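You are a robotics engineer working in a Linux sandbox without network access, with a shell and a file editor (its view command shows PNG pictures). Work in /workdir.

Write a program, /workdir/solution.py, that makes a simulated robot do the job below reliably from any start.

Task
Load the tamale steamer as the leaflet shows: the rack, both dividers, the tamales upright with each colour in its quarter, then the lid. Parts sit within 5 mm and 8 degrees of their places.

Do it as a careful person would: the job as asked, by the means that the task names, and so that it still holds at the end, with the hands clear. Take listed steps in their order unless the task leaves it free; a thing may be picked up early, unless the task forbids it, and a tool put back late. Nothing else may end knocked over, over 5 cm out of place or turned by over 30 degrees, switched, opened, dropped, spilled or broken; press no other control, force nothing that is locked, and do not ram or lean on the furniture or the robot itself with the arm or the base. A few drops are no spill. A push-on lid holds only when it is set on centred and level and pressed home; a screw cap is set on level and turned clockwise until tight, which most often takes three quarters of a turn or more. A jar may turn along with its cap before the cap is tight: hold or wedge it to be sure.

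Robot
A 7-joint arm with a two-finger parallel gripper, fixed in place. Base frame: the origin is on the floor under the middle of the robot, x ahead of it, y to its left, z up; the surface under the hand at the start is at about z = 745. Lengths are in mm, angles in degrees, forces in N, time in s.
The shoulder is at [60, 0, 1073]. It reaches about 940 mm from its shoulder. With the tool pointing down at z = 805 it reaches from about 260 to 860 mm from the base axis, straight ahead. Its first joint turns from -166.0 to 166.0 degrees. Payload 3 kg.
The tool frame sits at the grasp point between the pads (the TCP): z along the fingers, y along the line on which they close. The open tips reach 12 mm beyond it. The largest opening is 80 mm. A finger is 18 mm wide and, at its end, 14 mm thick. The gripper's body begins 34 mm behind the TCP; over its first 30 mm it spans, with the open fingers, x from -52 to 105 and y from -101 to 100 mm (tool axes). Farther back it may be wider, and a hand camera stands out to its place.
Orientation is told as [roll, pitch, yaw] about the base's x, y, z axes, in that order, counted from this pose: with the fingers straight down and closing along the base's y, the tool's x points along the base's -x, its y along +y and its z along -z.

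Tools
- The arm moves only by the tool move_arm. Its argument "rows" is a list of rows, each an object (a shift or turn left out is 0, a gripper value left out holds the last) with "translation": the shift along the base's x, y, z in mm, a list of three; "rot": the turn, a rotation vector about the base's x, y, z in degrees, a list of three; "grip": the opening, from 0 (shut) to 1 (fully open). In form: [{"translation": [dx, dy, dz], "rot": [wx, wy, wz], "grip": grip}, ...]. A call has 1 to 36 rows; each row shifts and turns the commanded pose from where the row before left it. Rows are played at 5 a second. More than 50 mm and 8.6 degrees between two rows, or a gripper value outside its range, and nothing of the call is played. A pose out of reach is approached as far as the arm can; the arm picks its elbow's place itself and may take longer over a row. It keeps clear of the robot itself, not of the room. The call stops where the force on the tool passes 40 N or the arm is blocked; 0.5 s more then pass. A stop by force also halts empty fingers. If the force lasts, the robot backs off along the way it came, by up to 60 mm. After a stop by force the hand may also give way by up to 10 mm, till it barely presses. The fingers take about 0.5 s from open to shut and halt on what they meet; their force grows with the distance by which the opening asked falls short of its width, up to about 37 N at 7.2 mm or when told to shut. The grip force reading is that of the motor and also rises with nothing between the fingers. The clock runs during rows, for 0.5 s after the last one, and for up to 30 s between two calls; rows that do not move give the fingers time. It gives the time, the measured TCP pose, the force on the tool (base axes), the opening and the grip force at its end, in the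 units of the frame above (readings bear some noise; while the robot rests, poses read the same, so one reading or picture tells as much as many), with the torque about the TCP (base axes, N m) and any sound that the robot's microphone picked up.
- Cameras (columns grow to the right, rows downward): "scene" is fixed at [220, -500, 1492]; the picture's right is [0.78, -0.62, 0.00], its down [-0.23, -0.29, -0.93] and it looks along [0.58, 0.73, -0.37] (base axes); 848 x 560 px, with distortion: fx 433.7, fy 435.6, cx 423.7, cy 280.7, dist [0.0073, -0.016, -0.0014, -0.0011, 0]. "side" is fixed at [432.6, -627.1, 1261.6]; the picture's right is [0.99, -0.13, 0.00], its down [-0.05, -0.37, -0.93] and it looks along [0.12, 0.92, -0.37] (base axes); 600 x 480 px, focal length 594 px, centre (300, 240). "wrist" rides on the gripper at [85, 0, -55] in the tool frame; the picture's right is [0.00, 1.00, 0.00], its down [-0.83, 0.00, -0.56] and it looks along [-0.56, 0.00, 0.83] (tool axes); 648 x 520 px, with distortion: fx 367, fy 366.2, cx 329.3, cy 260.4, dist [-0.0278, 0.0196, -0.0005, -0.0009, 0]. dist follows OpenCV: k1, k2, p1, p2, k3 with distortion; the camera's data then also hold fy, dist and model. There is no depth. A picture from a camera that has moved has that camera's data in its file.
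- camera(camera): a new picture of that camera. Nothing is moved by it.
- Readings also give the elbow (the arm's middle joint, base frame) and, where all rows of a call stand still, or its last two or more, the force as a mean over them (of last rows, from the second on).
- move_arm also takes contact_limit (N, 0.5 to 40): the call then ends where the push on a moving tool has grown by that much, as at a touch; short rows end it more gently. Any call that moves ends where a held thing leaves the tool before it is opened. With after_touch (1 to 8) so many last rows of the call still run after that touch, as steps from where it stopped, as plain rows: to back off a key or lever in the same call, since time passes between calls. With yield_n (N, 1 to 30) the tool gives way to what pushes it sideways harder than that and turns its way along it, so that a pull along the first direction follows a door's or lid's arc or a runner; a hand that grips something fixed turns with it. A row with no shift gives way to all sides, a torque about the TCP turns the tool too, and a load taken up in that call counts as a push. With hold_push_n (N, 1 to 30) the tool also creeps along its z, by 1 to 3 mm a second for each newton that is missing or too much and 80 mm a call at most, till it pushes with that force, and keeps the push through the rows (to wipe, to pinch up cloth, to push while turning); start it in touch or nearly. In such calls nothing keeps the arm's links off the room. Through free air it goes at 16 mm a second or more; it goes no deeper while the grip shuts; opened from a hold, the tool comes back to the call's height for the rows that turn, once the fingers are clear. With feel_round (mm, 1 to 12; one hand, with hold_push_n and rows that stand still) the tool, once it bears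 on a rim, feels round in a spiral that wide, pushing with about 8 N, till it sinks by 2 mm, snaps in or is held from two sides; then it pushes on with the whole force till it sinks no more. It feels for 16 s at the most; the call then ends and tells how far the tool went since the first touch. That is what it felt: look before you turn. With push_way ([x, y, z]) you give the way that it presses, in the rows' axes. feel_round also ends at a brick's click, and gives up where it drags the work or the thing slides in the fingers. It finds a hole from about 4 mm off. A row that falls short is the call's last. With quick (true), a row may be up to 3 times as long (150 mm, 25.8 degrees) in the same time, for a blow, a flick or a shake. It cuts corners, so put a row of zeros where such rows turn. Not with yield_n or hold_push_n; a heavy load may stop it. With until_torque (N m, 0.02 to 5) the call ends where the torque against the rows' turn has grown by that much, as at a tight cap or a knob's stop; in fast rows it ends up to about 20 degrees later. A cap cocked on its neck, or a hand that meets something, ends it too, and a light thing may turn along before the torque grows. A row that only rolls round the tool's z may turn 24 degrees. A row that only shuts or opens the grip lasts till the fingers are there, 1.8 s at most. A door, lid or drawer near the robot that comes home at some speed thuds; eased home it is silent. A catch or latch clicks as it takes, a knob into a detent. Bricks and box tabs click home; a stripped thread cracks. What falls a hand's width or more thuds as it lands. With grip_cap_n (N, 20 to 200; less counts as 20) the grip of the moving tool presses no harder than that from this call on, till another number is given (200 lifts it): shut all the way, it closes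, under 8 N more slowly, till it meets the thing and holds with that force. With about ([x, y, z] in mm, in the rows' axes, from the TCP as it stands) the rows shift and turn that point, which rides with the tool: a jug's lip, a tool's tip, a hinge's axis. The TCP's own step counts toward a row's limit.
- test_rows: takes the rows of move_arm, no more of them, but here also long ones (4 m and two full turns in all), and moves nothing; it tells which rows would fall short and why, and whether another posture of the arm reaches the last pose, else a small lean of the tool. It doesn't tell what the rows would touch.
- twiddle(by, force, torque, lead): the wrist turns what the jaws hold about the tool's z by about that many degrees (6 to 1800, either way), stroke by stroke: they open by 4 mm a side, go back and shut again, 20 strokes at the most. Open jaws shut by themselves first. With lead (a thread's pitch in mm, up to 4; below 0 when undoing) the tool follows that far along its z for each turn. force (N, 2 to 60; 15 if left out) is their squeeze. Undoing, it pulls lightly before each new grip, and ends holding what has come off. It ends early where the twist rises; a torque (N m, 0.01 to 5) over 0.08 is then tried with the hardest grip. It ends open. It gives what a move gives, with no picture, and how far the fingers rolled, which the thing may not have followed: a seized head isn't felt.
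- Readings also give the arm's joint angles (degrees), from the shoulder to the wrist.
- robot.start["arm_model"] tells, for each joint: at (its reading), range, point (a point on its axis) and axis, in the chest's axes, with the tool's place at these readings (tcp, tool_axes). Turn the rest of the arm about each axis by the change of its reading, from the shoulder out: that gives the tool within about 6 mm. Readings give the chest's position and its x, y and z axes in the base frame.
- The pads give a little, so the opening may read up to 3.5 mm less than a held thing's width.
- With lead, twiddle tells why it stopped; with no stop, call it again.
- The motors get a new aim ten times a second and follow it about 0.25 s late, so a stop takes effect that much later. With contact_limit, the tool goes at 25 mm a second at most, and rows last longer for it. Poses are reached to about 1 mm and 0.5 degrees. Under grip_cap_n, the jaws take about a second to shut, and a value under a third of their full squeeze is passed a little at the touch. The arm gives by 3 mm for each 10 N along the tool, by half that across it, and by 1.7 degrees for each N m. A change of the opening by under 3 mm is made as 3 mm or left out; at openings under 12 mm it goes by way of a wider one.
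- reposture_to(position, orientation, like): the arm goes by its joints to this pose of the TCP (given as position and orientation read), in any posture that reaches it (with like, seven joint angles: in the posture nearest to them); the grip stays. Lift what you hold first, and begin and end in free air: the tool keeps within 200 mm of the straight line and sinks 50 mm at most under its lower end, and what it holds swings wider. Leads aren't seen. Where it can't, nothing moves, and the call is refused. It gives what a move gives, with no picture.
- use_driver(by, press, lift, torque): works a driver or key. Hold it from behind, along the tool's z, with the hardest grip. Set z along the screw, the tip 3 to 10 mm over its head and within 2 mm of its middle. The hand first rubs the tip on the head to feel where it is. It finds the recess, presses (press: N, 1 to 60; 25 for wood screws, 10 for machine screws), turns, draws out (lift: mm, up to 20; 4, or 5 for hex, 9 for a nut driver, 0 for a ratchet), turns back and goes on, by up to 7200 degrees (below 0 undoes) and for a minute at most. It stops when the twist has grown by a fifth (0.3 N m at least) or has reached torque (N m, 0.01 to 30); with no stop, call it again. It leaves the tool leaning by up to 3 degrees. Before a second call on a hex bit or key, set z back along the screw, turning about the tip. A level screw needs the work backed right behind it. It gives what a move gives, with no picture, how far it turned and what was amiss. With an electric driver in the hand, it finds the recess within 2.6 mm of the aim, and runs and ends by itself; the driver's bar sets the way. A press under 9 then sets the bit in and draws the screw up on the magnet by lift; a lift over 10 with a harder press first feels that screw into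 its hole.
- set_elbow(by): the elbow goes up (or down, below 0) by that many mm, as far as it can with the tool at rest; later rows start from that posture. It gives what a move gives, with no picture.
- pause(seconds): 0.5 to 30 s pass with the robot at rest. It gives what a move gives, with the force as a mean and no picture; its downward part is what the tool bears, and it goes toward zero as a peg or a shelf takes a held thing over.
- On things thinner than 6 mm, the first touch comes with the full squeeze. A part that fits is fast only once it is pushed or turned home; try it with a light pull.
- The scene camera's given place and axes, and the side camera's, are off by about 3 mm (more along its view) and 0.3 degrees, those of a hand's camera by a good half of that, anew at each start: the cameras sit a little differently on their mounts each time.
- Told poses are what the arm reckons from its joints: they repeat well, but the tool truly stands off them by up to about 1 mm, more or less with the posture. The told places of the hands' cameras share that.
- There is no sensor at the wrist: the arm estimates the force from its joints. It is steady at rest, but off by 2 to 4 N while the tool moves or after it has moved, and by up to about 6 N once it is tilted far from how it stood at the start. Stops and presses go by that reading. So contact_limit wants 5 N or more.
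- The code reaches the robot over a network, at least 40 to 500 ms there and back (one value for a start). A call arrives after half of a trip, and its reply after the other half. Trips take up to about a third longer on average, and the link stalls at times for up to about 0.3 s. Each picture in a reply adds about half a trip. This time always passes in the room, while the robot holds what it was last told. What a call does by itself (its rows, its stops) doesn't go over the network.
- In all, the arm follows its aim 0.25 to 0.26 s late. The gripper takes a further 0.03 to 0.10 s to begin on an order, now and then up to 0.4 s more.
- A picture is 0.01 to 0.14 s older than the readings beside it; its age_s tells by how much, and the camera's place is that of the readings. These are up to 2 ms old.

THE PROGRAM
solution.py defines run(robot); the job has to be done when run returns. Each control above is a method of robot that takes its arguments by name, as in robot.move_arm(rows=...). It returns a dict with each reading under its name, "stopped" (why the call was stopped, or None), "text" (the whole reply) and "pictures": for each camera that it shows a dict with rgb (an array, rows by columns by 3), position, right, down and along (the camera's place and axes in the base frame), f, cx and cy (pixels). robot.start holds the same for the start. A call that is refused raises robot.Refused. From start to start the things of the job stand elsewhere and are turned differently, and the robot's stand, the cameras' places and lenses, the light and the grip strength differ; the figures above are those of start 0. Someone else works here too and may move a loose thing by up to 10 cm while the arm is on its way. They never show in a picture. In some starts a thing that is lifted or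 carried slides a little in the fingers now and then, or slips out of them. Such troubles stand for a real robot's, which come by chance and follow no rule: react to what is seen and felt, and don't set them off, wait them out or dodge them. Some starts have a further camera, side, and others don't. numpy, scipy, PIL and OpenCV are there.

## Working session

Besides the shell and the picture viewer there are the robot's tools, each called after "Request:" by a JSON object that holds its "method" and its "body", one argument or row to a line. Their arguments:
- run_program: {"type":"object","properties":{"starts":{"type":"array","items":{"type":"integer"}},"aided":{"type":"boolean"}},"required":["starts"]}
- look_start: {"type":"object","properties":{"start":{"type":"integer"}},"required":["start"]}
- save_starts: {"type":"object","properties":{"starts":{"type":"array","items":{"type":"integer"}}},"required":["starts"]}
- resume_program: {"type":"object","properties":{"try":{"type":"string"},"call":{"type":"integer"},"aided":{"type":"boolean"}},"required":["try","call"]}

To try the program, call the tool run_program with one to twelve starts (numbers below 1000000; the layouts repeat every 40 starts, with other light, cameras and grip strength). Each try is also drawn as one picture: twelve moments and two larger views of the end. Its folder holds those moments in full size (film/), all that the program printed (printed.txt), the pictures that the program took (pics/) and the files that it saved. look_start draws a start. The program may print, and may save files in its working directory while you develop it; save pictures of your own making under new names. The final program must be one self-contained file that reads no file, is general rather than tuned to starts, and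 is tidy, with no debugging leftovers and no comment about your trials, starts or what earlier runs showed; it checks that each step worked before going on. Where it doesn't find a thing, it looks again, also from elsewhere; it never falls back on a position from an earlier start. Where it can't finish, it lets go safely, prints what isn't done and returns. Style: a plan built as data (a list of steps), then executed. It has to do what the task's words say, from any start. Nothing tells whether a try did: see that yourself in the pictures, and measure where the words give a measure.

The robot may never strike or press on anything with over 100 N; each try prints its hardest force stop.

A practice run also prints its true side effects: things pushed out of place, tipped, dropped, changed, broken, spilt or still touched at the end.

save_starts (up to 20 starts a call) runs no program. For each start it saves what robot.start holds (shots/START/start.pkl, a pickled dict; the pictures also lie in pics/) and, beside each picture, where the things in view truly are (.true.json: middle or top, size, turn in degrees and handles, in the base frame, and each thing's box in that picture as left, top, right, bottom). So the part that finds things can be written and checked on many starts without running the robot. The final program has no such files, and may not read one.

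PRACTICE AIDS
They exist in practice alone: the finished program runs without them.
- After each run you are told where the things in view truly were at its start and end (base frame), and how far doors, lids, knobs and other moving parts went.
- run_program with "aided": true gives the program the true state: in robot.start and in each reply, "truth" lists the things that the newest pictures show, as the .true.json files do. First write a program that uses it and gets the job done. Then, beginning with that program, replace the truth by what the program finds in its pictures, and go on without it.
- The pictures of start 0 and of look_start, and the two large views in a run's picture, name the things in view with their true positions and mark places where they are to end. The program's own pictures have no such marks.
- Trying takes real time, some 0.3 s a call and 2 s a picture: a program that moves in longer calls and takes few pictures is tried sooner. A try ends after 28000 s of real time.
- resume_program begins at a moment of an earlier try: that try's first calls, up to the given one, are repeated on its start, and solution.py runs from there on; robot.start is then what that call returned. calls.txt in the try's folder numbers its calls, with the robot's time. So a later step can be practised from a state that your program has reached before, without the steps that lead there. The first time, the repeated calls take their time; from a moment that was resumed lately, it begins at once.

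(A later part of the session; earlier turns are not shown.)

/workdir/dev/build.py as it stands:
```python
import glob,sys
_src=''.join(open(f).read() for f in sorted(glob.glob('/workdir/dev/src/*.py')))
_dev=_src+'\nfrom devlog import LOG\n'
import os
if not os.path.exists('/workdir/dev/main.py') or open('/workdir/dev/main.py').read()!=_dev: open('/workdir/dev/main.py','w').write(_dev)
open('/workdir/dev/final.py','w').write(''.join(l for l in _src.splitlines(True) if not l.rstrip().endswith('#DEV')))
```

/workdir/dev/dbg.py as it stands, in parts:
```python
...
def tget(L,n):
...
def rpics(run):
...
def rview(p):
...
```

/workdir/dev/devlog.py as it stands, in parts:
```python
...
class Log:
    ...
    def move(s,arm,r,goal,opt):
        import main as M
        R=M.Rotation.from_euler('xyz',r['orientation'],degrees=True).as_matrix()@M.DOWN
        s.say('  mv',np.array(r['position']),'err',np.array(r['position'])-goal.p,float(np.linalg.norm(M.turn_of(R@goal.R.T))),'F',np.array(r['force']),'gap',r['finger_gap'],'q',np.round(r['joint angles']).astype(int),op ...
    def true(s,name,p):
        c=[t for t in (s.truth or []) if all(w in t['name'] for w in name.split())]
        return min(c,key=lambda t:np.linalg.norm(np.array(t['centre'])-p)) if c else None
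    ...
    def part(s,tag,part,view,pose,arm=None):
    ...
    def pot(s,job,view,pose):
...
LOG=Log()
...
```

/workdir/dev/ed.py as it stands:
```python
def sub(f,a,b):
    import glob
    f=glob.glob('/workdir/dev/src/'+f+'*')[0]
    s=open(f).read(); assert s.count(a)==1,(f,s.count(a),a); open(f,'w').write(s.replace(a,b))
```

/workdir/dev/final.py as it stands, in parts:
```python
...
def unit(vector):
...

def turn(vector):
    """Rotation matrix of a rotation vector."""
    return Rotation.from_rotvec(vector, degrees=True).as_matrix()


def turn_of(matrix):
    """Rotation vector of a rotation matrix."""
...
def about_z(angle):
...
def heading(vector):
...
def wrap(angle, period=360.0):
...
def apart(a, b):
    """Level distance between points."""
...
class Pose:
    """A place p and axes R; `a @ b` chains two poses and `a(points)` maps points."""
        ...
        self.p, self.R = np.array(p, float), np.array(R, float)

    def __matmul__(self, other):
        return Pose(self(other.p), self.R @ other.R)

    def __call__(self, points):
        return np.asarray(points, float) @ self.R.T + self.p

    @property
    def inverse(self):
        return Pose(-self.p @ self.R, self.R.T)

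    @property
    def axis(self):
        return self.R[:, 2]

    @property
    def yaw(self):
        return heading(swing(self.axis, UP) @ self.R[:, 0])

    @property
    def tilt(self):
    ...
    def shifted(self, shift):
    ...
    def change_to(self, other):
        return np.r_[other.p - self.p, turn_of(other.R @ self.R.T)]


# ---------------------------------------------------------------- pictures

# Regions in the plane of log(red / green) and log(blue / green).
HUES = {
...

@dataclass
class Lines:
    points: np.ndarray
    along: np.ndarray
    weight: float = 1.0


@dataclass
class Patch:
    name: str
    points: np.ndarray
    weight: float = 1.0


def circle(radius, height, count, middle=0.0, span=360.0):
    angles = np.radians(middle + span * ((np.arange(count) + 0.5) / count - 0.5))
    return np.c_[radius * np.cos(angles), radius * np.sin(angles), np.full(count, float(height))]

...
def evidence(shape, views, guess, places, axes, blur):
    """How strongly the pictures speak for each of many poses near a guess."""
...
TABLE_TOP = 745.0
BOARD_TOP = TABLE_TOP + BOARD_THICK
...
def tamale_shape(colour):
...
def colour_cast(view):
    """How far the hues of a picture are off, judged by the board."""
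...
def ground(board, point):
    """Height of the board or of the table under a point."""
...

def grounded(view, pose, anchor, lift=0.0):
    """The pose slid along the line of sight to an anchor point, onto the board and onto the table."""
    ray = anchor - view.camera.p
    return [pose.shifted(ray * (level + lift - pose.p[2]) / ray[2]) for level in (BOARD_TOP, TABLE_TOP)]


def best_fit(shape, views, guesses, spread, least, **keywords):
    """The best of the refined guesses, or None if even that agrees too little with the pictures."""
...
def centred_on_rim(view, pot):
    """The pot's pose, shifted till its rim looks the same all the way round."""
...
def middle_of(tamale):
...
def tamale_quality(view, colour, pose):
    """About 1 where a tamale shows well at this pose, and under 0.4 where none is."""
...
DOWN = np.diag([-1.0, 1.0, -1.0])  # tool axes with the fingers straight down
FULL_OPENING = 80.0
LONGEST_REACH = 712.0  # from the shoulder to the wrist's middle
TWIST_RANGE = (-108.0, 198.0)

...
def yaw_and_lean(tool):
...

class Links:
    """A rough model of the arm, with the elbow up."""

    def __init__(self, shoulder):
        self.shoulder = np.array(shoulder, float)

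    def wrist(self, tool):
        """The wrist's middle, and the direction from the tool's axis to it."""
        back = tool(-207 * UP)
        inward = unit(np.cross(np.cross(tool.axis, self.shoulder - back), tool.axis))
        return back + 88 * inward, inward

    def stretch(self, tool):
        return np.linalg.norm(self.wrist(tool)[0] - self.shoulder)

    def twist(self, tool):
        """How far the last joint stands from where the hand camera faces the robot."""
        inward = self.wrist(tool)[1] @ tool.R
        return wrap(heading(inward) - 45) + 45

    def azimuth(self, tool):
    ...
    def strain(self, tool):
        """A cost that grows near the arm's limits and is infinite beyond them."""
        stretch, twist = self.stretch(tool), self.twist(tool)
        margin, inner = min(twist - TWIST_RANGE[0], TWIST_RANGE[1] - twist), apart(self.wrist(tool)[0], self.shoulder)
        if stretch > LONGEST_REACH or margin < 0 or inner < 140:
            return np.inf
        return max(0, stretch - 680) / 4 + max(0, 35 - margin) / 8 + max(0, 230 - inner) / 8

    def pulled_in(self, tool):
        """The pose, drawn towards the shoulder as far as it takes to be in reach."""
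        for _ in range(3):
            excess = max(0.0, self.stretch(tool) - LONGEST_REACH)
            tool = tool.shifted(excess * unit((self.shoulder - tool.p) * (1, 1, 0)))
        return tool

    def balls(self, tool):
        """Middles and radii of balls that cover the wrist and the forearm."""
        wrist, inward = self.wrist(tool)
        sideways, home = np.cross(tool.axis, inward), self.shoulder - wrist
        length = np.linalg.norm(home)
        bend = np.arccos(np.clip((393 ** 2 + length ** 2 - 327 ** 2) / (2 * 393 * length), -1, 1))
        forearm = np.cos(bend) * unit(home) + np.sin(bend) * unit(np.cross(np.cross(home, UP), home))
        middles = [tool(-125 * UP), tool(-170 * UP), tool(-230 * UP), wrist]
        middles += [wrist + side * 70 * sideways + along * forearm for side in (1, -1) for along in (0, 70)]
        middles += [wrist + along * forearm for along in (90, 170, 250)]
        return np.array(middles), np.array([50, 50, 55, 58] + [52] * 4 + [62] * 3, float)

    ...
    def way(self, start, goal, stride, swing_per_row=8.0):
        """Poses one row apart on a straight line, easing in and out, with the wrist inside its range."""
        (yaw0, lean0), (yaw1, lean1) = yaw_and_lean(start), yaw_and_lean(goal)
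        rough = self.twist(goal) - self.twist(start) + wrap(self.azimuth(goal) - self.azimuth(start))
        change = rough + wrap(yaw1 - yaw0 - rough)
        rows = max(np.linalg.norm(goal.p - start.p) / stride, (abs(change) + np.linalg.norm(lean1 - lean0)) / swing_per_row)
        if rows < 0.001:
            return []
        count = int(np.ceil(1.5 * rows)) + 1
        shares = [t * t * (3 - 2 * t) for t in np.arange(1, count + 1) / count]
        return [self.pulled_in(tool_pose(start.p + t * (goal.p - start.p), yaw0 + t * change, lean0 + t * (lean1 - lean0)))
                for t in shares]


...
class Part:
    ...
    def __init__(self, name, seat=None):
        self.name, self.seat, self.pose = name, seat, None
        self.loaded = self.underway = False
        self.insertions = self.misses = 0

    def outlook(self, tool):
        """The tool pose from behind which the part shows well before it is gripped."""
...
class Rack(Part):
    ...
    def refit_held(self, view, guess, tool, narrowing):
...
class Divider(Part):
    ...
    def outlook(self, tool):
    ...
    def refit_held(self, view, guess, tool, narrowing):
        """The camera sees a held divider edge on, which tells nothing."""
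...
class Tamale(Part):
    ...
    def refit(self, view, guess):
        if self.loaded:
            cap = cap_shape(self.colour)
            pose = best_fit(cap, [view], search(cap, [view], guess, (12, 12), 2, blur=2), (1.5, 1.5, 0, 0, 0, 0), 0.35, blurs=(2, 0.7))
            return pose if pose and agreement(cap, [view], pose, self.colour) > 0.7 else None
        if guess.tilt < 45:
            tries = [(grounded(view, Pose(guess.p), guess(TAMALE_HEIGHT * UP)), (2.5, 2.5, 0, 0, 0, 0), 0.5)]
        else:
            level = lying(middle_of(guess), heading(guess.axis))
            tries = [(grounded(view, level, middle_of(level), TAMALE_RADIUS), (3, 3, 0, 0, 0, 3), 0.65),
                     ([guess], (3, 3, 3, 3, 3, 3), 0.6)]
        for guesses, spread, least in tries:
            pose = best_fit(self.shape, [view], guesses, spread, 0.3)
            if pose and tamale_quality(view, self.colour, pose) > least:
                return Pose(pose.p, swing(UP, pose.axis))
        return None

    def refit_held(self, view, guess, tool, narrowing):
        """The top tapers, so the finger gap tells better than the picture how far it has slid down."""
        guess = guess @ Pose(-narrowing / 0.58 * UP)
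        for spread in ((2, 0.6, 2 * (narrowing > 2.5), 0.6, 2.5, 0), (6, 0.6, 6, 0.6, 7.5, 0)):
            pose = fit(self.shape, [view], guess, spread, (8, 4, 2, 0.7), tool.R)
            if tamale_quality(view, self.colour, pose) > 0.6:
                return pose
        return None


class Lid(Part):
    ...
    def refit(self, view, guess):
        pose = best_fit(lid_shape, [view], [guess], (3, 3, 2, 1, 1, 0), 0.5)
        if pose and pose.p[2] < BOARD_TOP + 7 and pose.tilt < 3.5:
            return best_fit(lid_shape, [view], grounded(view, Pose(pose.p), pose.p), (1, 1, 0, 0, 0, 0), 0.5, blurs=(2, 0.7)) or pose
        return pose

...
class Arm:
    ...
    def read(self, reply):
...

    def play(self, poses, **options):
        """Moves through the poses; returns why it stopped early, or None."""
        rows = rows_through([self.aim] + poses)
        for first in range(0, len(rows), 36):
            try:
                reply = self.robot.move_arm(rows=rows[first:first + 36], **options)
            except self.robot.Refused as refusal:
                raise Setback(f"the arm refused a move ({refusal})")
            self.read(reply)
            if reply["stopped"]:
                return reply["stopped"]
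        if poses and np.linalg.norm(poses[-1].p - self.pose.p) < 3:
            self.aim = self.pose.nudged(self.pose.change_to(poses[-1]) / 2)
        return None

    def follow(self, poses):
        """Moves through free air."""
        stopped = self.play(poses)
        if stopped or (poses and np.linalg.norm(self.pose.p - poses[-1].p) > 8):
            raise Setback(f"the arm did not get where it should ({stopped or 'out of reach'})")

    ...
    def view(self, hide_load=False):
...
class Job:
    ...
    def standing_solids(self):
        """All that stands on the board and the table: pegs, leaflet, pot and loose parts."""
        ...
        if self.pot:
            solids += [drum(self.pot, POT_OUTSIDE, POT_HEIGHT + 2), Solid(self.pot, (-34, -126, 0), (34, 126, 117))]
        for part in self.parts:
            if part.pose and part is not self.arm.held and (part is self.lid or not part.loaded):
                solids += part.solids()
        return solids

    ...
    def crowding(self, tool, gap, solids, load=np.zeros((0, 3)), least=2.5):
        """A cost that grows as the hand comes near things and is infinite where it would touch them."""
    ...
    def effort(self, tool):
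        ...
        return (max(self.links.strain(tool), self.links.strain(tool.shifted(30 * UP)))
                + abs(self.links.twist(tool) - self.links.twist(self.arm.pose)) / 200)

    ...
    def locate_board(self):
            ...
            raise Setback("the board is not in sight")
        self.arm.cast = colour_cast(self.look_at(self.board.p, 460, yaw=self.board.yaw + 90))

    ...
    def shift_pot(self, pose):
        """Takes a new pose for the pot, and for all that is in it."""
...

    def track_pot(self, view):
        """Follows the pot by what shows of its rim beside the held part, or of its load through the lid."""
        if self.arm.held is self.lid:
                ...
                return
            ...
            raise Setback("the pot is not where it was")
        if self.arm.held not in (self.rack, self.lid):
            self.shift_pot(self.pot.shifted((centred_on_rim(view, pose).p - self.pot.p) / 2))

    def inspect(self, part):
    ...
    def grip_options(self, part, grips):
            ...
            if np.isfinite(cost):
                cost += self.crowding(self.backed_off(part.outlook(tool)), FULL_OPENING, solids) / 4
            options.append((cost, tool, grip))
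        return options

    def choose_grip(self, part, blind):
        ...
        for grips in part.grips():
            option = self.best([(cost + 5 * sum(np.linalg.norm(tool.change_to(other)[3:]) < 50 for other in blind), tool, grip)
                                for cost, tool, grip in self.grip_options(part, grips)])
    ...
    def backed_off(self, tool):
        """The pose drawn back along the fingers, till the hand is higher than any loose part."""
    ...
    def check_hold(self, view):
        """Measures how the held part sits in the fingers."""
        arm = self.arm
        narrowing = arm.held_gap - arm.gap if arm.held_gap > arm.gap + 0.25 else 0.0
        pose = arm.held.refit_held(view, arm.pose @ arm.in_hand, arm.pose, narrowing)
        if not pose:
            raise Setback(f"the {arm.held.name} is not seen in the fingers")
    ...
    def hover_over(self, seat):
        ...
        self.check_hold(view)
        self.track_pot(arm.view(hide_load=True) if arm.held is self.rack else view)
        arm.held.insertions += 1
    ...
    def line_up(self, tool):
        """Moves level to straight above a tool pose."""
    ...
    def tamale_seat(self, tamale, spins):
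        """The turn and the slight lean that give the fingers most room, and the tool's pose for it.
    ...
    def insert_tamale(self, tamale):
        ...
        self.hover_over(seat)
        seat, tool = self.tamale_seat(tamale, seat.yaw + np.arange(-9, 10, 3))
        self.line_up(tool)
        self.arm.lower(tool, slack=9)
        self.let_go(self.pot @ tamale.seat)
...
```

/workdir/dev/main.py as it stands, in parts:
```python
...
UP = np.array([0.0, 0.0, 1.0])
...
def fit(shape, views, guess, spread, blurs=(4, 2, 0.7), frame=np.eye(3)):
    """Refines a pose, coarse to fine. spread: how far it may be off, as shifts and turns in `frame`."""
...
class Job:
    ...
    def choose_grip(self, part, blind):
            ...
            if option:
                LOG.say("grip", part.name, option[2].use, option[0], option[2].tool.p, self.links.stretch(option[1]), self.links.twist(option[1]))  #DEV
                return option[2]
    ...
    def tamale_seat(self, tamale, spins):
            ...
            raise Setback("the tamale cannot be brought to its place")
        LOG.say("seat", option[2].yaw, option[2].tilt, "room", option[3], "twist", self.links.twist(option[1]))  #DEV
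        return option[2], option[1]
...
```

```bash
cd /workdir; grep -v world runs/017_start16/log.txt | sed -n '/^\[34[0-9]\]/p;/^\[35[0-5]\]/p' | cut -c1-150;  grep -v world runs/017_start16/log.txt | sed -n '/^\[20[3-9]\]/p;/^\[21[0-5]\]/p' | cut -c1-150; cd dev; python3 t2.py 017_start2 017_start11 017_start16 017_start18 017_start24 017_start31 017_start27
```

```text
[340]   mv [554.1 244.8 927.7] err [ 0.1 -0.2 -0.3] 0.10 F [0.8 0.1 1.1] gap 79.40   
[341] hover pink tamale [554.2 245.9 804. ] yaw 0.0 tilt 0.0 | true [-1.8  0.9  0. ] dyaw 30.0 tilt 0 moved [0.1 0.9 0. ]
[342]   mv [554.1 244.8 927.7] err [0. 0. 0.] 0.00 F [0.7 0.1 1. ] gap 51.40 {'grip': 52}  
[343]   mv [554.5 245.5 927.7] err [ 0.3 -0.4  0. ] 0.10 F [ 0.  -0.4  0.7] gap 51.40   
[344]   mv [553.6 245.6 888.1] err [-0.6 -0.3  0.1] 0.00 F [ 1.2  1.  -0.1] gap 51.40   
[345]   mv [554.1 245.8 852.6] err [-0.1 -0.1 -0.4] 0.00 F [ 0.1 -0.7  0.5] gap 51.40 {'contact_limit': 7.0}  
[346]   mv [554.1 245.7 852.6] err [ 0.  -0.1  0. ] 0.00 F [ 0.  -0.6  0.6] gap 30.40 {'grip': 0}  
[347]   mv [554.3 246.1 883.2] err [0.2 0.4 0.6] 0.00 F [ 0.8  0.1 -2.4] gap 30.40   
[348] seat 90.00 0.00 room 2.96 twist 4.05
[349]   mv [ 371.6  277.2 1010.3] err [ 0.2 -0.2  0.3] 0.22 F [ 1.7  0.4 -1.9] gap 30.40   
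[350] held pink tamale [370.5 277.4 961.2] yaw 45.7 tilt 2.8 | true [-2.5 -0.6  4.2] dyaw 31.7 tilt 0 slid [0.5 1.  0.1] [ 1.1 -2.7  0. ]
[350] pot [427.3 300.3 821.5] yaw -44.3 tilt 0.0 | true [-1.7  0.3  0.5] dyaw -0.3 tilt 0 moved [0.4 0.3 0. ] q 0.59
[351] seat 93.00 0.00 room 3.68 twist 7.57
[352]   mv [ 373.8  278.2 1010.6] err [-0.8  0.2  0.3] 0.15 F [-0.3  0.1 -1.3] gap 27.60   
[353]   mv [374.7 277.8 888.6] err [ 0.1 -0.2  1.4] 0.17 F [ 1.  -0.7 -0.5] gap 27.60 {'contact_limit': 7.0}  
[354]   mv [374.7 277.9 888.4] err [ 0.   0.1 -0.2] 0.51 F [ 1.4 -0.5 -0.3] gap 34.60 {'grip': 35.0}  
[355]   mv [374.6 277.6 933.4] err [-0.1 -0.3  0. ] 0.00 F [ 0.4  0.  -1.2] gap 34.60   
[203]   mv [421.4 504.  928. ] err [ 0.2 -0.3  0.3] 0.14 F [ 0.  -1.6  0.5] gap 52.10 {'grip': 52}  
[204]   mv [421.1 504.  928. ] err [-0.2  0.2  0. ] 0.44 F [ 0.4 -1.  -0.5] gap 52.10   
[205]   mv [420.8 503.8 888.4] err [-0.5  0.   0.4] 0.42 F [0.7 0.2 0.1] gap 52.10   
[206]   mv [421.4 503.6 853.4] err [ 0.1 -0.2  0.4] 0.14 F [ 0.8 -0.1  0.6] gap 52.10 {'contact_limit': 7.0}  
[207]   mv [421.5 503.6 853.5] err [0.1 0.  0.1] 0.00 F [ 0.4 -0.1  0. ] gap 29.00 {'grip': 0}  
[208]   mv [421.7 503.3 883.4] err [ 0.2 -0.3 -0.1] 0.00 F [ 1.  -0.6 -3.1] gap 29.00   
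[209] seat 66.00 0.00 room 3.59 twist 39.17
[210]   mv [ 448.   356.3 1010.3] err [-0.1  0.2  0.3] 0.58 F [-0.3  1.9 -2.3] gap 26.90   
[211] held red tamale [446.3 356.4 957.7] yaw 21.2 tilt 0.4 | true [-1.7 -0.6  1.7] dyaw -44.8 tilt 0 slid [-0.1  1.7  3.6] [ 0.1 -0.7 -0. ]
[211] pot [426.7 299.8 821.5] yaw -44.3 tilt 0.0 | true [-2.3 -0.2  0.5] dyaw -0.3 tilt 0 moved [-0.2 -0.3  0. ] q 0.86
[212] seat 69.00 0.00 room 3.60 twist 42.13
[213]   mv [ 449.7  356.4 1010.2] err [-0.1 -0.1 -0.1] 0.41 F [-0.9  0.5 -2.3] gap 26.90   
[214]   mv [449.5 356.9 885.9] err [-0.3  0.4 -0.4] 0.19 F [0.  0.5 0.8] gap 26.90 {'contact_limit': 7.0} STOP stopped in row 25: the force on the too
[215]   mv [449.5 356.8 885.8] err [ 0.  -0.1 -0.1] 0.00 F [0.  0.5 0.6] gap 35.00 {'grip': 35.0}  
start2 fit-true [ 0.4 -0.4 -0.5] [0.5 0.4 0.5] fit-guess [ 1.  -0.6 -0. ] [1.  0.5 0. ] pot-top [ 0.3 -0.1] [0.3 0.2] final [-0.5  0.6] [1. 1.] turn [ 0.4 -0.3]
start11 fit-true [ 0.1 -0.1 -0.3] [0.4 0.2 0.7] fit-guess [-0.4  0.1 -0. ] [0.9 0.6 0. ] pot-top [-0.6 -0.1] [0.6 0.3] final [-0.7  0. ] [1.3 1. ] turn [-0.4 -0.8]
start16 fit-true [ 0.1 -0.3  0.8] [0.7 0.5 1.5] fit-guess [ 0.4  1.2 -1.2] [1.4 0.4 2.4] pot-top [-0.3  0.2] [0.3 0.2] final [-1.4  0.3] [2.1 1.4] turn [-0.5 -0.8]
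start18 fit-true [ 0.5 -0.3 -0.1] [0.6 0.8 0.5] fit-guess [-0.2 -0.3 -0.1] [0.9 1.  0.2] pot-top [-0.6  0.2] [0.5 0.4] final [-0.9  0.6] [1.  1.3] turn [ 0.2 -1.1]
start24 fit-true [ 0.3 -0.3 -0.3] [0.7 0.5 0.5] fit-guess [-0.3  0.2 -0. ] [0.9 0.9 0. ] pot-top [-0.1 -0. ] [0.4 0.1] final [-0.9  0.2] [1.1 1.3] turn [ 0.  -0.7]
start31 fit-true [ 0.2  0.  -0.1] [0.6 0.5 0.6] fit-guess [ 0.3 -0.5 -0.3] [0.6 0.7 0.7] pot-top [0.3 0.1] [0.3 0.4] final [-1.1  0.2] [1.2 0.9] turn [ 0.2 -0.1]
start27 fit-true [-0.8  0.2  0.6] [0.3 0.1 0.2] fit-guess [ 0.8  0.2 -0. ] [0.8 0.7 0. ] pot-top [-0.3 -0. ] [0.  0.2] final [-0.4 -0.4] [1.4 0.2] turn [-0.4 -0.7]
final ~ (fit-guess, used-top, turn, 1) [ 0.1 -1.   1.1 -0.3] rms 1.6600449185446715 -> 1.020394013534327
final ~ (fit-guess, used-top, turn, 1) [ 0.1 -0.3 -0.2  0.3] rms 1.1973417160811033 -> 1.1529851253285572
```

```bash
cd /workdir/dev; cat > t8.py <<'E'
from dbg import *
A=[]
for run in sys.argv[1:]:
    P=rpics(run); ns=sorted(P); top=None
    for n,n2 in zip(ns,ns[1:]):
        p=P[n]; F=[f for f in p.get('fits',[]) if f['tag']=='pot' and f['pose']]
        F2=[f for f in P[n2].get('fits',[]) if f['tag']=='check' and f['pose']]
        if not(F and F2 and p['held'] and 'tamale' in p['held']): continue
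        v=rview(p); tool=Pose(*p['tool']); R=about_z(yaw_and_lean(tool)[0]); sh=tamale_shape(p['held'].split()[0])
        top=Pose(*F[0]['guess']); here=centred_on_rim(v,Pose(*F[0]['pose']))
        q=Pose(*p['fits'][0]['pose']); g=Pose(*p['fits'][0]['guess']); g=g.shifted((q.p[2]-g.p[2])*UP)
        pot2=Pose(*[f for f in P[n2]['fits'] if f['tag']=='pot'][0]['pose'])
        loc=pot2.inverse(F2[0]['pose'][0]); a=np.abs(loc[:2]); ideal=np.sign(loc[:2])*((55,24) if a[0]>a[1] else (24,55))
        err=pot2.R@np.r_[loc[:2]-ideal,0]
        if np.linalg.norm(err)>5: continue
        alts=[q,g]+[fit(sh,[v],g,s,(8,4,2,.7),tool.R) for s in ((2,.6,0,.6,0,0),(2,.6,0,0,0,0))]
        row=[err+(q.p-x.p) for x in alts]+[err+(q.p-middle_of(x)+50*tool.R[:,2]*1) for x in (q,)]+[(here.p-top.p)/2]
        A.append((np.array(row)@R)[:,:2])
A=np.array(A); print(len(A))
for i,n in enumerate(['used','nominal','no y tilt','no tilt','middle only']):
    for w in (0,1,-1):
        e=A[:,i]-w*A[:,-1]; print(n,'pot',{0:'half',1:'top',-1:'here'}[w],e.mean(0),e.std(0),'rms',np.sqrt((e**2).sum(1).mean()).round(2),'max',np.linalg.norm(e,axis=1).max().round(1))
E
python3 t8.py 017_start2 017_start11 017_start16 017_start18 017_start24 017_start31 017_start27 017_start8
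```

```text
53
used pot half [-0.75  0.22] [1.13 1.11] rms 1.77 max 3.6
used pot top [-0.66  0.21] [1.1  1.12] rms 1.72 max 3.7
used pot here [-0.83  0.22] [1.23 1.12] rms 1.87 max 3.6
nominal pot half [-0.02  0.22] [1.41 1.41] rms 2.01 max 4.2
nominal pot top [0.07 0.21] [1.38 1.4 ] rms 1.98 max 3.9
nominal pot here [-0.1   0.22] [1.5  1.44] rms 2.09 max 4.7
no y tilt pot half [-0.32  0.19] [1.07 1.09] rms 1.58 max 3.4
no y tilt pot top [-0.24  0.19] [1.06 1.1 ] rms 1.55 max 3.6
no y tilt pot here [-0.41  0.19] [1.16 1.1 ] rms 1.66 max 3.4
no tilt pot half [-0.36  0.17] [1.08 1.21] rms 1.67 max 3.7
no tilt pot top [-0.28  0.16] [1.07 1.22] rms 1.65 max 3.8
no tilt pot here [-0.45  0.17] [1.17 1.21] rms 1.75 max 3.5
middle only pot half [-0.38 -0.11] [1.39 1.53] rms 2.1 max 5.4
middle only pot top [-0.29 -0.11] [1.41 1.55] rms 2.11 max 5.3
middle only pot here [-0.46 -0.11] [1.42 1.53] rms 2.14 max 5.5
```

```bash
cd /workdir/dev; cat > t9.py <<'E'
from dbg import *
A=[]
for run in sys.argv[1:]:
    P=rpics(run)
    for n,p in P.items():
        if not(p['held'] and 'tamale' in p['held']): continue
        v=rview(p); tool=Pose(*p['tool']); c=p['held'].split()[0]; sh=tamale_shape(c)
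        g=Pose(*p['fits'][0]['guess']); t=min(tget(p['truth'],c),key=lambda x:np.linalg.norm(x['centre']-middle_of(g)))
        if n%2 and len(p['fits'])>1: continue
        dz=t['centre'][2]+0.3-middle_of(g)[2]; g=g.shifted(dz*UP)
        ev=lambda x:evidence(sh,[v],x,x.p[None],x.R[None],.7)[0]
        loose=fit(sh,[v],g,(5,.6,5,.6,6,0),(8,4,2,.7),tool.R); row=[]
        for gg in (g,g.shifted(4*UP),g.shifted(8*UP),tool@Pose(R=turn([0,6,0]))@tool.inverse@g):
            tight=fit(sh,[v],gg,(2,.6,0,.6,0,0),(8,4,2,.7),tool.R); row.append(ev(tight)/ev(loose))
        ch=g.change_to(loose)
        print(run[4:],n,len(p['fits']),np.round(row,2),'q',round(tamale_quality(v,c,loose),2),'loose z',(middle_of(loose)-middle_of(g))[2].round(1),'tilt',(ch[3:]@tool.R).round(1))
E
python3 t9.py 017_start2 017_start16 017_start18 017_start24 017_start27
```

```text
start2 118 2 [0.84 0.63 0.44 0.61] q 1.0 loose z -1.2 tilt [-0.4  0.5 -0. ]
start2 160 2 [0.86 0.6  0.4  0.56] q 1.0 loose z -1.1 tilt [-0.9  0.3 -0. ]
start2 182 1 [0.82 0.8  0.26 0.68] q 1.0 loose z 0.1 tilt [-0.3  1.5  0. ]
start2 220 2 [0.77 0.64 0.39 0.61] q 1.0 loose z -1.0 tilt [-0.  -1.1  0. ]
start2 262 2 [0.89 0.67 0.42 0.63] q 1.0 loose z 0.1 tilt [-0.3 -1.1 -0. ]
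start16 251 1 [0.96 0.4  0.33 0.54] q 0.99 loose z -0.6 tilt [-0.7 -0.3 -0. ]
start16 291 1 [1.   0.76 0.59 0.61] q 1.0 loose z 0.8 tilt [ 0.2  0.8 -0. ]
start16 308 2 [0.93 0.71 0.46 0.68] q 1.0 loose z -1.6 tilt [ 0.4  0.6 -0. ]
start16 350 2 [0.84 0.75 0.47 0.75] q 1.0 loose z 1.4 tilt [ 0.6 -0.9  0. ]
start16 402 2 [0.88 0.65 0.42 0.6 ] q 1.0 loose z -0.1 tilt [ 0.6 -1.2  0. ]
start18 102 2 [0.85 0.73 0.49 0.64] q 1.0 loose z -1.7 tilt [-0.6 -0.6  0. ]
start18 144 2 [0.8  0.6  0.43 0.61] q 1.0 loose z -1.9 tilt [-0.9  0.4  0. ]
start18 165 1 [0.83 0.63 0.44 0.52] q 0.99 loose z -0.9 tilt [-0.2  1.2 -0. ]
start18 182 2 [0.95 0.81 0.57 0.72] q 1.0 loose z -2.1 tilt [-0.3  0.3 -0. ]
start18 234 2 [0.84 0.64 0.36 0.56] q 1.0 loose z -1.4 tilt [-0.1 -0.5  0. ]
start24 136 2 [0.8  0.54 0.42 0.38] q 1.0 loose z -2.1 tilt [-0.9  0.4 -0. ]
start24 178 1 [0.65 0.37 0.19 0.63] q 0.98 loose z -0.9 tilt [ 0.4 -0.8 -0. ]
start24 197 1 [0.67 0.49 0.27 0.45] q 1.0 loose z -0.5 tilt [-1.1  1.5  0. ]
start24 214 2 [0.86 0.62 0.43 0.6 ] q 1.0 loose z -1.3 tilt [-0.4  0.4  0. ]
start24 256 2 [0.82 0.74 0.45 0.65] q 0.99 loose z -1.3 tilt [ 0.4 -0.6  0. ]
start24 298 1 [0.96 0.62 0.4  0.65] q 1.0 loose z -1.8 tilt [-0.4  0.8 -0. ]
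start27 134 2 [0.82 0.66 0.44 0.6 ] q 1.0 loose z -2.0 tilt [-0.1  0.3 -0. ]
start27 177 1 [0.67 0.48 0.45 0.42] q 1.0 loose z -1.0 tilt [-0.3  1.4 -0. ]
start27 205 1 [0.6  0.5  0.43 0.37] q 1.0 loose z -1.0 tilt [0.5 1.  0. ]
start27 233 1 [0.71 0.5  0.43 0.44] q 1.0 loose z -1.4 tilt [-0.2  1.5 -0. ]
start27 261 1 [0.66 0.49 0.38 0.44] q 1.0 loose z -1.1 tilt [ 0.5  1.7 -0. ]
start27 289 1 [0.71 0.49 0.43 0.42] q 1.0 loose z -1.3 tilt [-0.   1.6  0. ]
start27 317 1 [0.69 0.47 0.43 0.42] q 1.0 loose z -1.4 tilt [ 0.2  1.7 -0. ]
```

```bash
cd /workdir/dev; cat > e3.py <<'E'
from ed import sub
sub('40','''LONGEST_REACH = 712.0  # from the shoulder to the wrist's middle
''','''SHORTEST_REACH, LONGEST_REACH = 225.0, 712.0  # from the shoulder to the wrist's middle
''')
sub('40','''    def wrist(self, tool):
        """The wrist's middle, and the direction from the tool's axis to it."""
        back = tool(-207 * UP)
        inward = unit(np.cross(np.cross(tool.axis, self.shoulder - back), tool.axis))
        return back + 88 * inward, inward

    def stretch(self, tool):
        return np.linalg.norm(self.wrist(tool)[0] - self.shoulder)

    def twist(self, tool):
        """How far the last joint stands from where the hand camera faces the robot."""
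        inward = self.wrist(tool)[1] @ tool.R
        return wrap(heading(inward) - 45) + 45
''','''    def forearm(self, wrist, offset=0.0):
        """The direction from the wrist to the elbow; the forearm's own axis is 12 degrees steeper."""
        home = self.shoulder - wrist
        length = np.linalg.norm(home)
        rise = np.arccos(np.clip((393 ** 2 + length ** 2 - 327 ** 2) / (2 * 393 * length), -1, 1)) + np.radians(offset)
        return np.cos(rise) * home / length + np.sin(rise) * square_to(home / length, UP)

    def posture(self, tool):
        back = tool(-207 * UP)
        inward = straight = square_to(tool.axis, self.shoulder - back)
        for _ in range(2):
            forearm = self.forearm(back + 88 * inward, 12)
            bend = forearm @ straight
            inward = square_to(tool.axis, forearm + max(0.0, 0.3 - bend) * straight)
        wrist = back + 88 * inward
        return Posture(wrist, inward, np.linalg.norm(wrist - self.shoulder), np.degrees(np.arcsin(bend)),
                       np.degrees(np.arccos(min(inward @ straight, 1))), wrap(heading(inward @ tool.R) - 45) + 45)
''')
sub('40','''class Links:
    """A rough model of the arm, with the elbow up."""

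    def __init__(self, shoulder):
        self.shoulder = np.array(shoulder, float)
''','''@dataclass
class Posture:
    wrist: np.ndarray  # the wrist's middle
    inward: np.ndarray  # from the tool's axis to the wrist's middle
    stretch: float  # from the shoulder to the wrist's middle
    bend: float  # of the hand, down from the forearm's line
    roll: float  # of the forearm, to either side
    twist: float  # of the last joint, from where the hand camera faces the robot


class Links:
    """A rough model of the arm, with the elbow up."""

    def __init__(self, shoulder):
        self.shoulder = np.array(shoulder, float)
        self.dead_ends = []
''')
sub('40','''        """A cost that grows near the arm's limits and is infinite beyond them."""
        stretch, twist = self.stretch(tool), self.twist(tool)
        margin, inner = min(twist - TWIST_RANGE[0], TWIST_RANGE[1] - twist), apart(self.wrist(tool)[0], self.shoulder)
        if stretch > LONGEST_REACH or margin < 0 or inner < 140:
            return np.inf
        return max(0, stretch - 680) / 4 + max(0, 35 - margin) / 8 + max(0, 230 - inner) / 8
''','''        """A cost that grows near the arm's limits and where it has stuck, and is infinite beyond the limits."""
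        arm = self.posture(tool)
        margin, inner = min(arm.twist - TWIST_RANGE[0], TWIST_RANGE[1] - arm.twist), apart(arm.wrist, self.shoulder)
        if not SHORTEST_REACH < arm.stretch < LONGEST_REACH + 0.5 or margin < 0 or inner < 140 or arm.bend < -22:
            return np.inf
        stuck = sum(tool.resembles(pose, 120, 35) for pose in self.dead_ends)
        return (max(0, arm.stretch - 680) / 4 + max(0, 35 + arm.roll / 2 - margin) / 8 + max(0, 230 - inner) / 8
                + max(0, 10 - arm.bend) * (1 + arm.roll / 15) / 4 + 25 * stuck)
''')
sub('40','''            excess = max(0.0, self.stretch(tool) - LONGEST_REACH)
''','''            excess = self.posture(tool).stretch - LONGEST_REACH
            if excess <= 0:
                break
''')
sub('40','''        wrist, inward = self.wrist(tool)
        sideways, home = np.cross(tool.axis, inward), self.shoulder - wrist
        length = np.linalg.norm(home)
        bend = np.arccos(np.clip((393 ** 2 + length ** 2 - 327 ** 2) / (2 * 393 * length), -1, 1))
        forearm = np.cos(bend) * unit(home) + np.sin(bend) * unit(np.cross(np.cross(home, UP), home))
''','''        arm = self.posture(tool)
        wrist, sideways, forearm = arm.wrist, np.cross(tool.axis, arm.inward), self.forearm(arm.wrist)
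''')
sub('40','''        rough = self.twist(goal) - self.twist(start) + wrap(''','''        rough = self.posture(goal).twist - self.posture(start).twist + wrap(''')
sub('10','''def turn(vector):''','''def square_to(axis, vector):
    """The direction of a vector's part across an axis."""
    return unit(vector - (vector @ axis) * axis)


def turn(vector):''')
sub('10','''        return np.r_[other.p - self.p, turn_of(other.R @ self.R.T)]
''','''        return np.r_[other.p - self.p, turn_of(other.R @ self.R.T)]

    def resembles(self, other, distance, angle):
        change = self.change_to(other)
        return np.linalg.norm(change[:3]) < distance and np.linalg.norm(change[3:]) < angle
''')
sub('50','''        if stopped or (poses and np.linalg.norm(self.pose.p - poses[-1].p) > 8):
''','''        if stopped or (poses and not self.pose.resembles(poses[-1], 8, 5)):
            self.links.dead_ends.append(self.pose)
''')
sub('50','''    def play(self, poses''','''    @property
    def narrowing(self):
        """How far the fingers have closed in on the held part since it was last measured."""
        return self.held_gap - self.gap if self.held_gap > self.gap + 0.25 else 0.0

    def play(self, poses''')
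sub('60','''        narrowing = arm.held_gap - arm.gap if arm.held_gap > arm.gap + 0.25 else 0.0
        pose = arm.held.refit_held(view, arm.pose @ arm.in_hand, arm.pose, narrowing)
''','''        pose = arm.held.refit_held(view, arm.pose @ arm.in_hand, arm.pose, arm.narrowing)
''')
sub('60','abs(self.links.twist(tool) - self.links.twist(self.arm.pose)) / 200)','np.linalg.norm(self.arm.pose.change_to(tool)[3:]) / 200)')
sub('60','self.links.stretch(option[1]), self.links.twist(option[1]))  #DEV','LOG.post(self.links.posture(option[1])))  #DEV')
sub('60','"twist", self.links.twist(option[1]))  #DEV','LOG.post(self.links.posture(option[1])))  #DEV')
sub('60','sum(np.linalg.norm(tool.change_to(other)[3:]) < 50 for other in blind)','sum(tool.resembles(other, 250, 50) for other in blind)')
sub('60','''                cost += self.crowding(self.backed_off(part.outlook(tool)), FULL_OPENING, solids) / 4
''','''                hover = self.backed_off(part.outlook(tool))
                cost += (min(self.links.strain(hover), 200) + self.crowding(hover, FULL_OPENING, solids)) / 4
''')
sub('60','''        seat, tool = self.tamale_seat(tamale, seat.yaw + np.arange(-9, 10, 3))
        self.line_up(tool)
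''','''        for _ in range(3):
            seat, tool = self.tamale_seat(tamale, seat.yaw + np.arange(-9, 10, 3))
            self.line_up(tool)
            if not self.arm.narrowing:
                break
            self.check_hold(self.arm.view())
''')
sub('60','''        if self.arm.held not in (self.rack, self.lid):
            self.shift_pot(self.pot.shifted((centred_on_rim(view, pose).p - self.pot.p) / 2))
''','')
sub('60','''    def track_pot(self, view):
        """Follows the pot by what shows''','''    def check_pot(self, view):
        """Checks the pot's place by what shows''')
sub('60','self.track_pot(arm','self.check_pot(arm')
sub('45','''        """The top tapers, so the finger gap tells better than the picture how far it has slid down."""
        guess = guess @ Pose(-narrowing / 0.58 * UP)
        for spread in ((2, 0.6, 2 * (narrowing > 2.5), 0.6, 2.5, 0), (6, 0.6, 6, 0.6, 7.5, 0)):
            pose = fit(self.shape, [view], guess, spread, (8, 4, 2, 0.7), tool.R)
            if tamale_quality(view, self.colour, pose) > 0.6:
                return pose
        return None
''','''        """The top tapers, so the finger gap tells a small slide better than the picture does."""
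        guess = guess @ Pose(-narrowing / 0.58 * UP)
        pose = fit(self.shape, [view], guess, (5, 0.6, 5, 0.6, 6, 0), (8, 4, 2, 0.7), tool.R)
        _, _, slide, _, tip, _ = (tool.inverse @ guess).change_to(tool.inverse @ pose)
        if abs(slide) < 3.5 and abs(tip) < 3:
            pose = fit(self.shape, [view], guess, (2, 0.6, 0, 0.6, 0, 0), (8, 4, 2, 0.7), tool.R)
        return pose if tamale_quality(view, self.colour, pose) > 0.6 else None
''')
# levels
sub('35','''def grounded(view, pose, anchor, lift=0.0):
    """The pose slid along the line of sight to an anchor point, onto the board and onto the table."""
    ray = anchor - view.camera.p
    return [pose.shifted(ray * (level + lift - pose.p[2]) / ray[2]) for level in (BOARD_TOP, TABLE_TOP)]
''','''def grounded(view, board, pose, anchor, lift=0.0):
    """The pose slid along the line of sight to an anchor point, onto the board, the table, or each near their border."""
    ray = anchor - view.camera.p
    levels = {ground(board, anchor + shift) for shift in circle(14, 0, 8)}
    return [pose.shifted(ray * (level + lift - pose.p[2]) / ray[2]) for level in levels]
''')
sub('45','grounded(view, Pose(guess.p), guess(','grounded(view, self.board, Pose(guess.p), guess(')
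sub('45','grounded(view, level,','grounded(view, self.board, level,')
sub('45','grounded(view, Pose(pose.p), pose.p), (1, 1, 0, 0, 0, 0), 0.5, blurs=(2, 0.7)) or pose','level, (1, 1, 0, 0, 0, 0), 0.5, blurs=(2, 0.7)) or pose')
sub('45','''            return best_fit(lid_shape, [view], level''','''            level = grounded(view, self.board, Pose(pose.p), pose.p)
            return best_fit(lid_shape, [view], level''')
sub('45','''        self.name, self.seat, self.pose = name, seat, None
''','''        self.name, self.seat, self.pose, self.board = name, seat, None, None
''')
sub('60','''        self.arm.cast = colour_cast(''','''        for part in self.parts:
            part.board = self.board
        self.arm.cast = colour_cast(''')
s=open('devlog.py').read()
s=s.replace("    def true(s,","    def post(s,a): return f'D{a.stretch:.0f} bend{a.bend:.0f} roll{a.roll:.0f} tw{a.twist:.0f}'\n    def true(s,").replace("'q',np.round(r['joint angles']).astype(int),","'q',np.round(r['joint angles']).astype(int),s.post(arm.links.posture(M.Pose(r['position'],R))),")
open('devlog.py','w').write(s)
E
python3 e3.py && python3 build.py && grep -n 'links.twist\|links.stretch\|\.wrist(' src/*; python3 - <<'E'
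from dbg import *
from devlog import LOG
L=Links((60,0,1073))
for p,o,q in (((376.4,100,940.5),(0.2,-27.3,46.7),[-15.2,-38.2,41.2,173.8,78.9,34.7,-89.5]),((246.9,546.7,879.7),(0,-45.2,65.2),[94.7,27.4,-23.2,142.8,-2.5,-32.8,15.5]),((324.1,456.7,1072.1),(0,0,0),[58.8,-3.4,1.1,122.4,0.1,61.0,59.9]),((203,224.3,763.4),(0,0,46),0),((226.7,247.8,877.9),(0,0,46),0)):
    t=Pose(p,Rotation.from_euler('xyz',o,degrees=True).as_matrix()@DOWN); print(LOG.post(L.posture(t)),L.strain(t),q)
import timeit; print(timeit.timeit(lambda:L.strain(t),number=1000))
E
```

```text
D180 bend12 roll20 tw60 inf [-15.2, -38.2, 41.2, 173.8, 78.9, 34.7, -89.5]
D389 bend-30 roll21 tw-34 inf [94.7, 27.4, -23.2, 142.8, -2.5, -32.8, 15.5]
D485 bend61 roll0 tw-60 0.0 [58.8, -3.4, 1.1, 122.4, 0.1, 61.0, 59.9]
D205 bend-8 roll0 tw-11 inf 0
D211 bend25 roll0 tw-10 inf 0
0.14365083200027584
```

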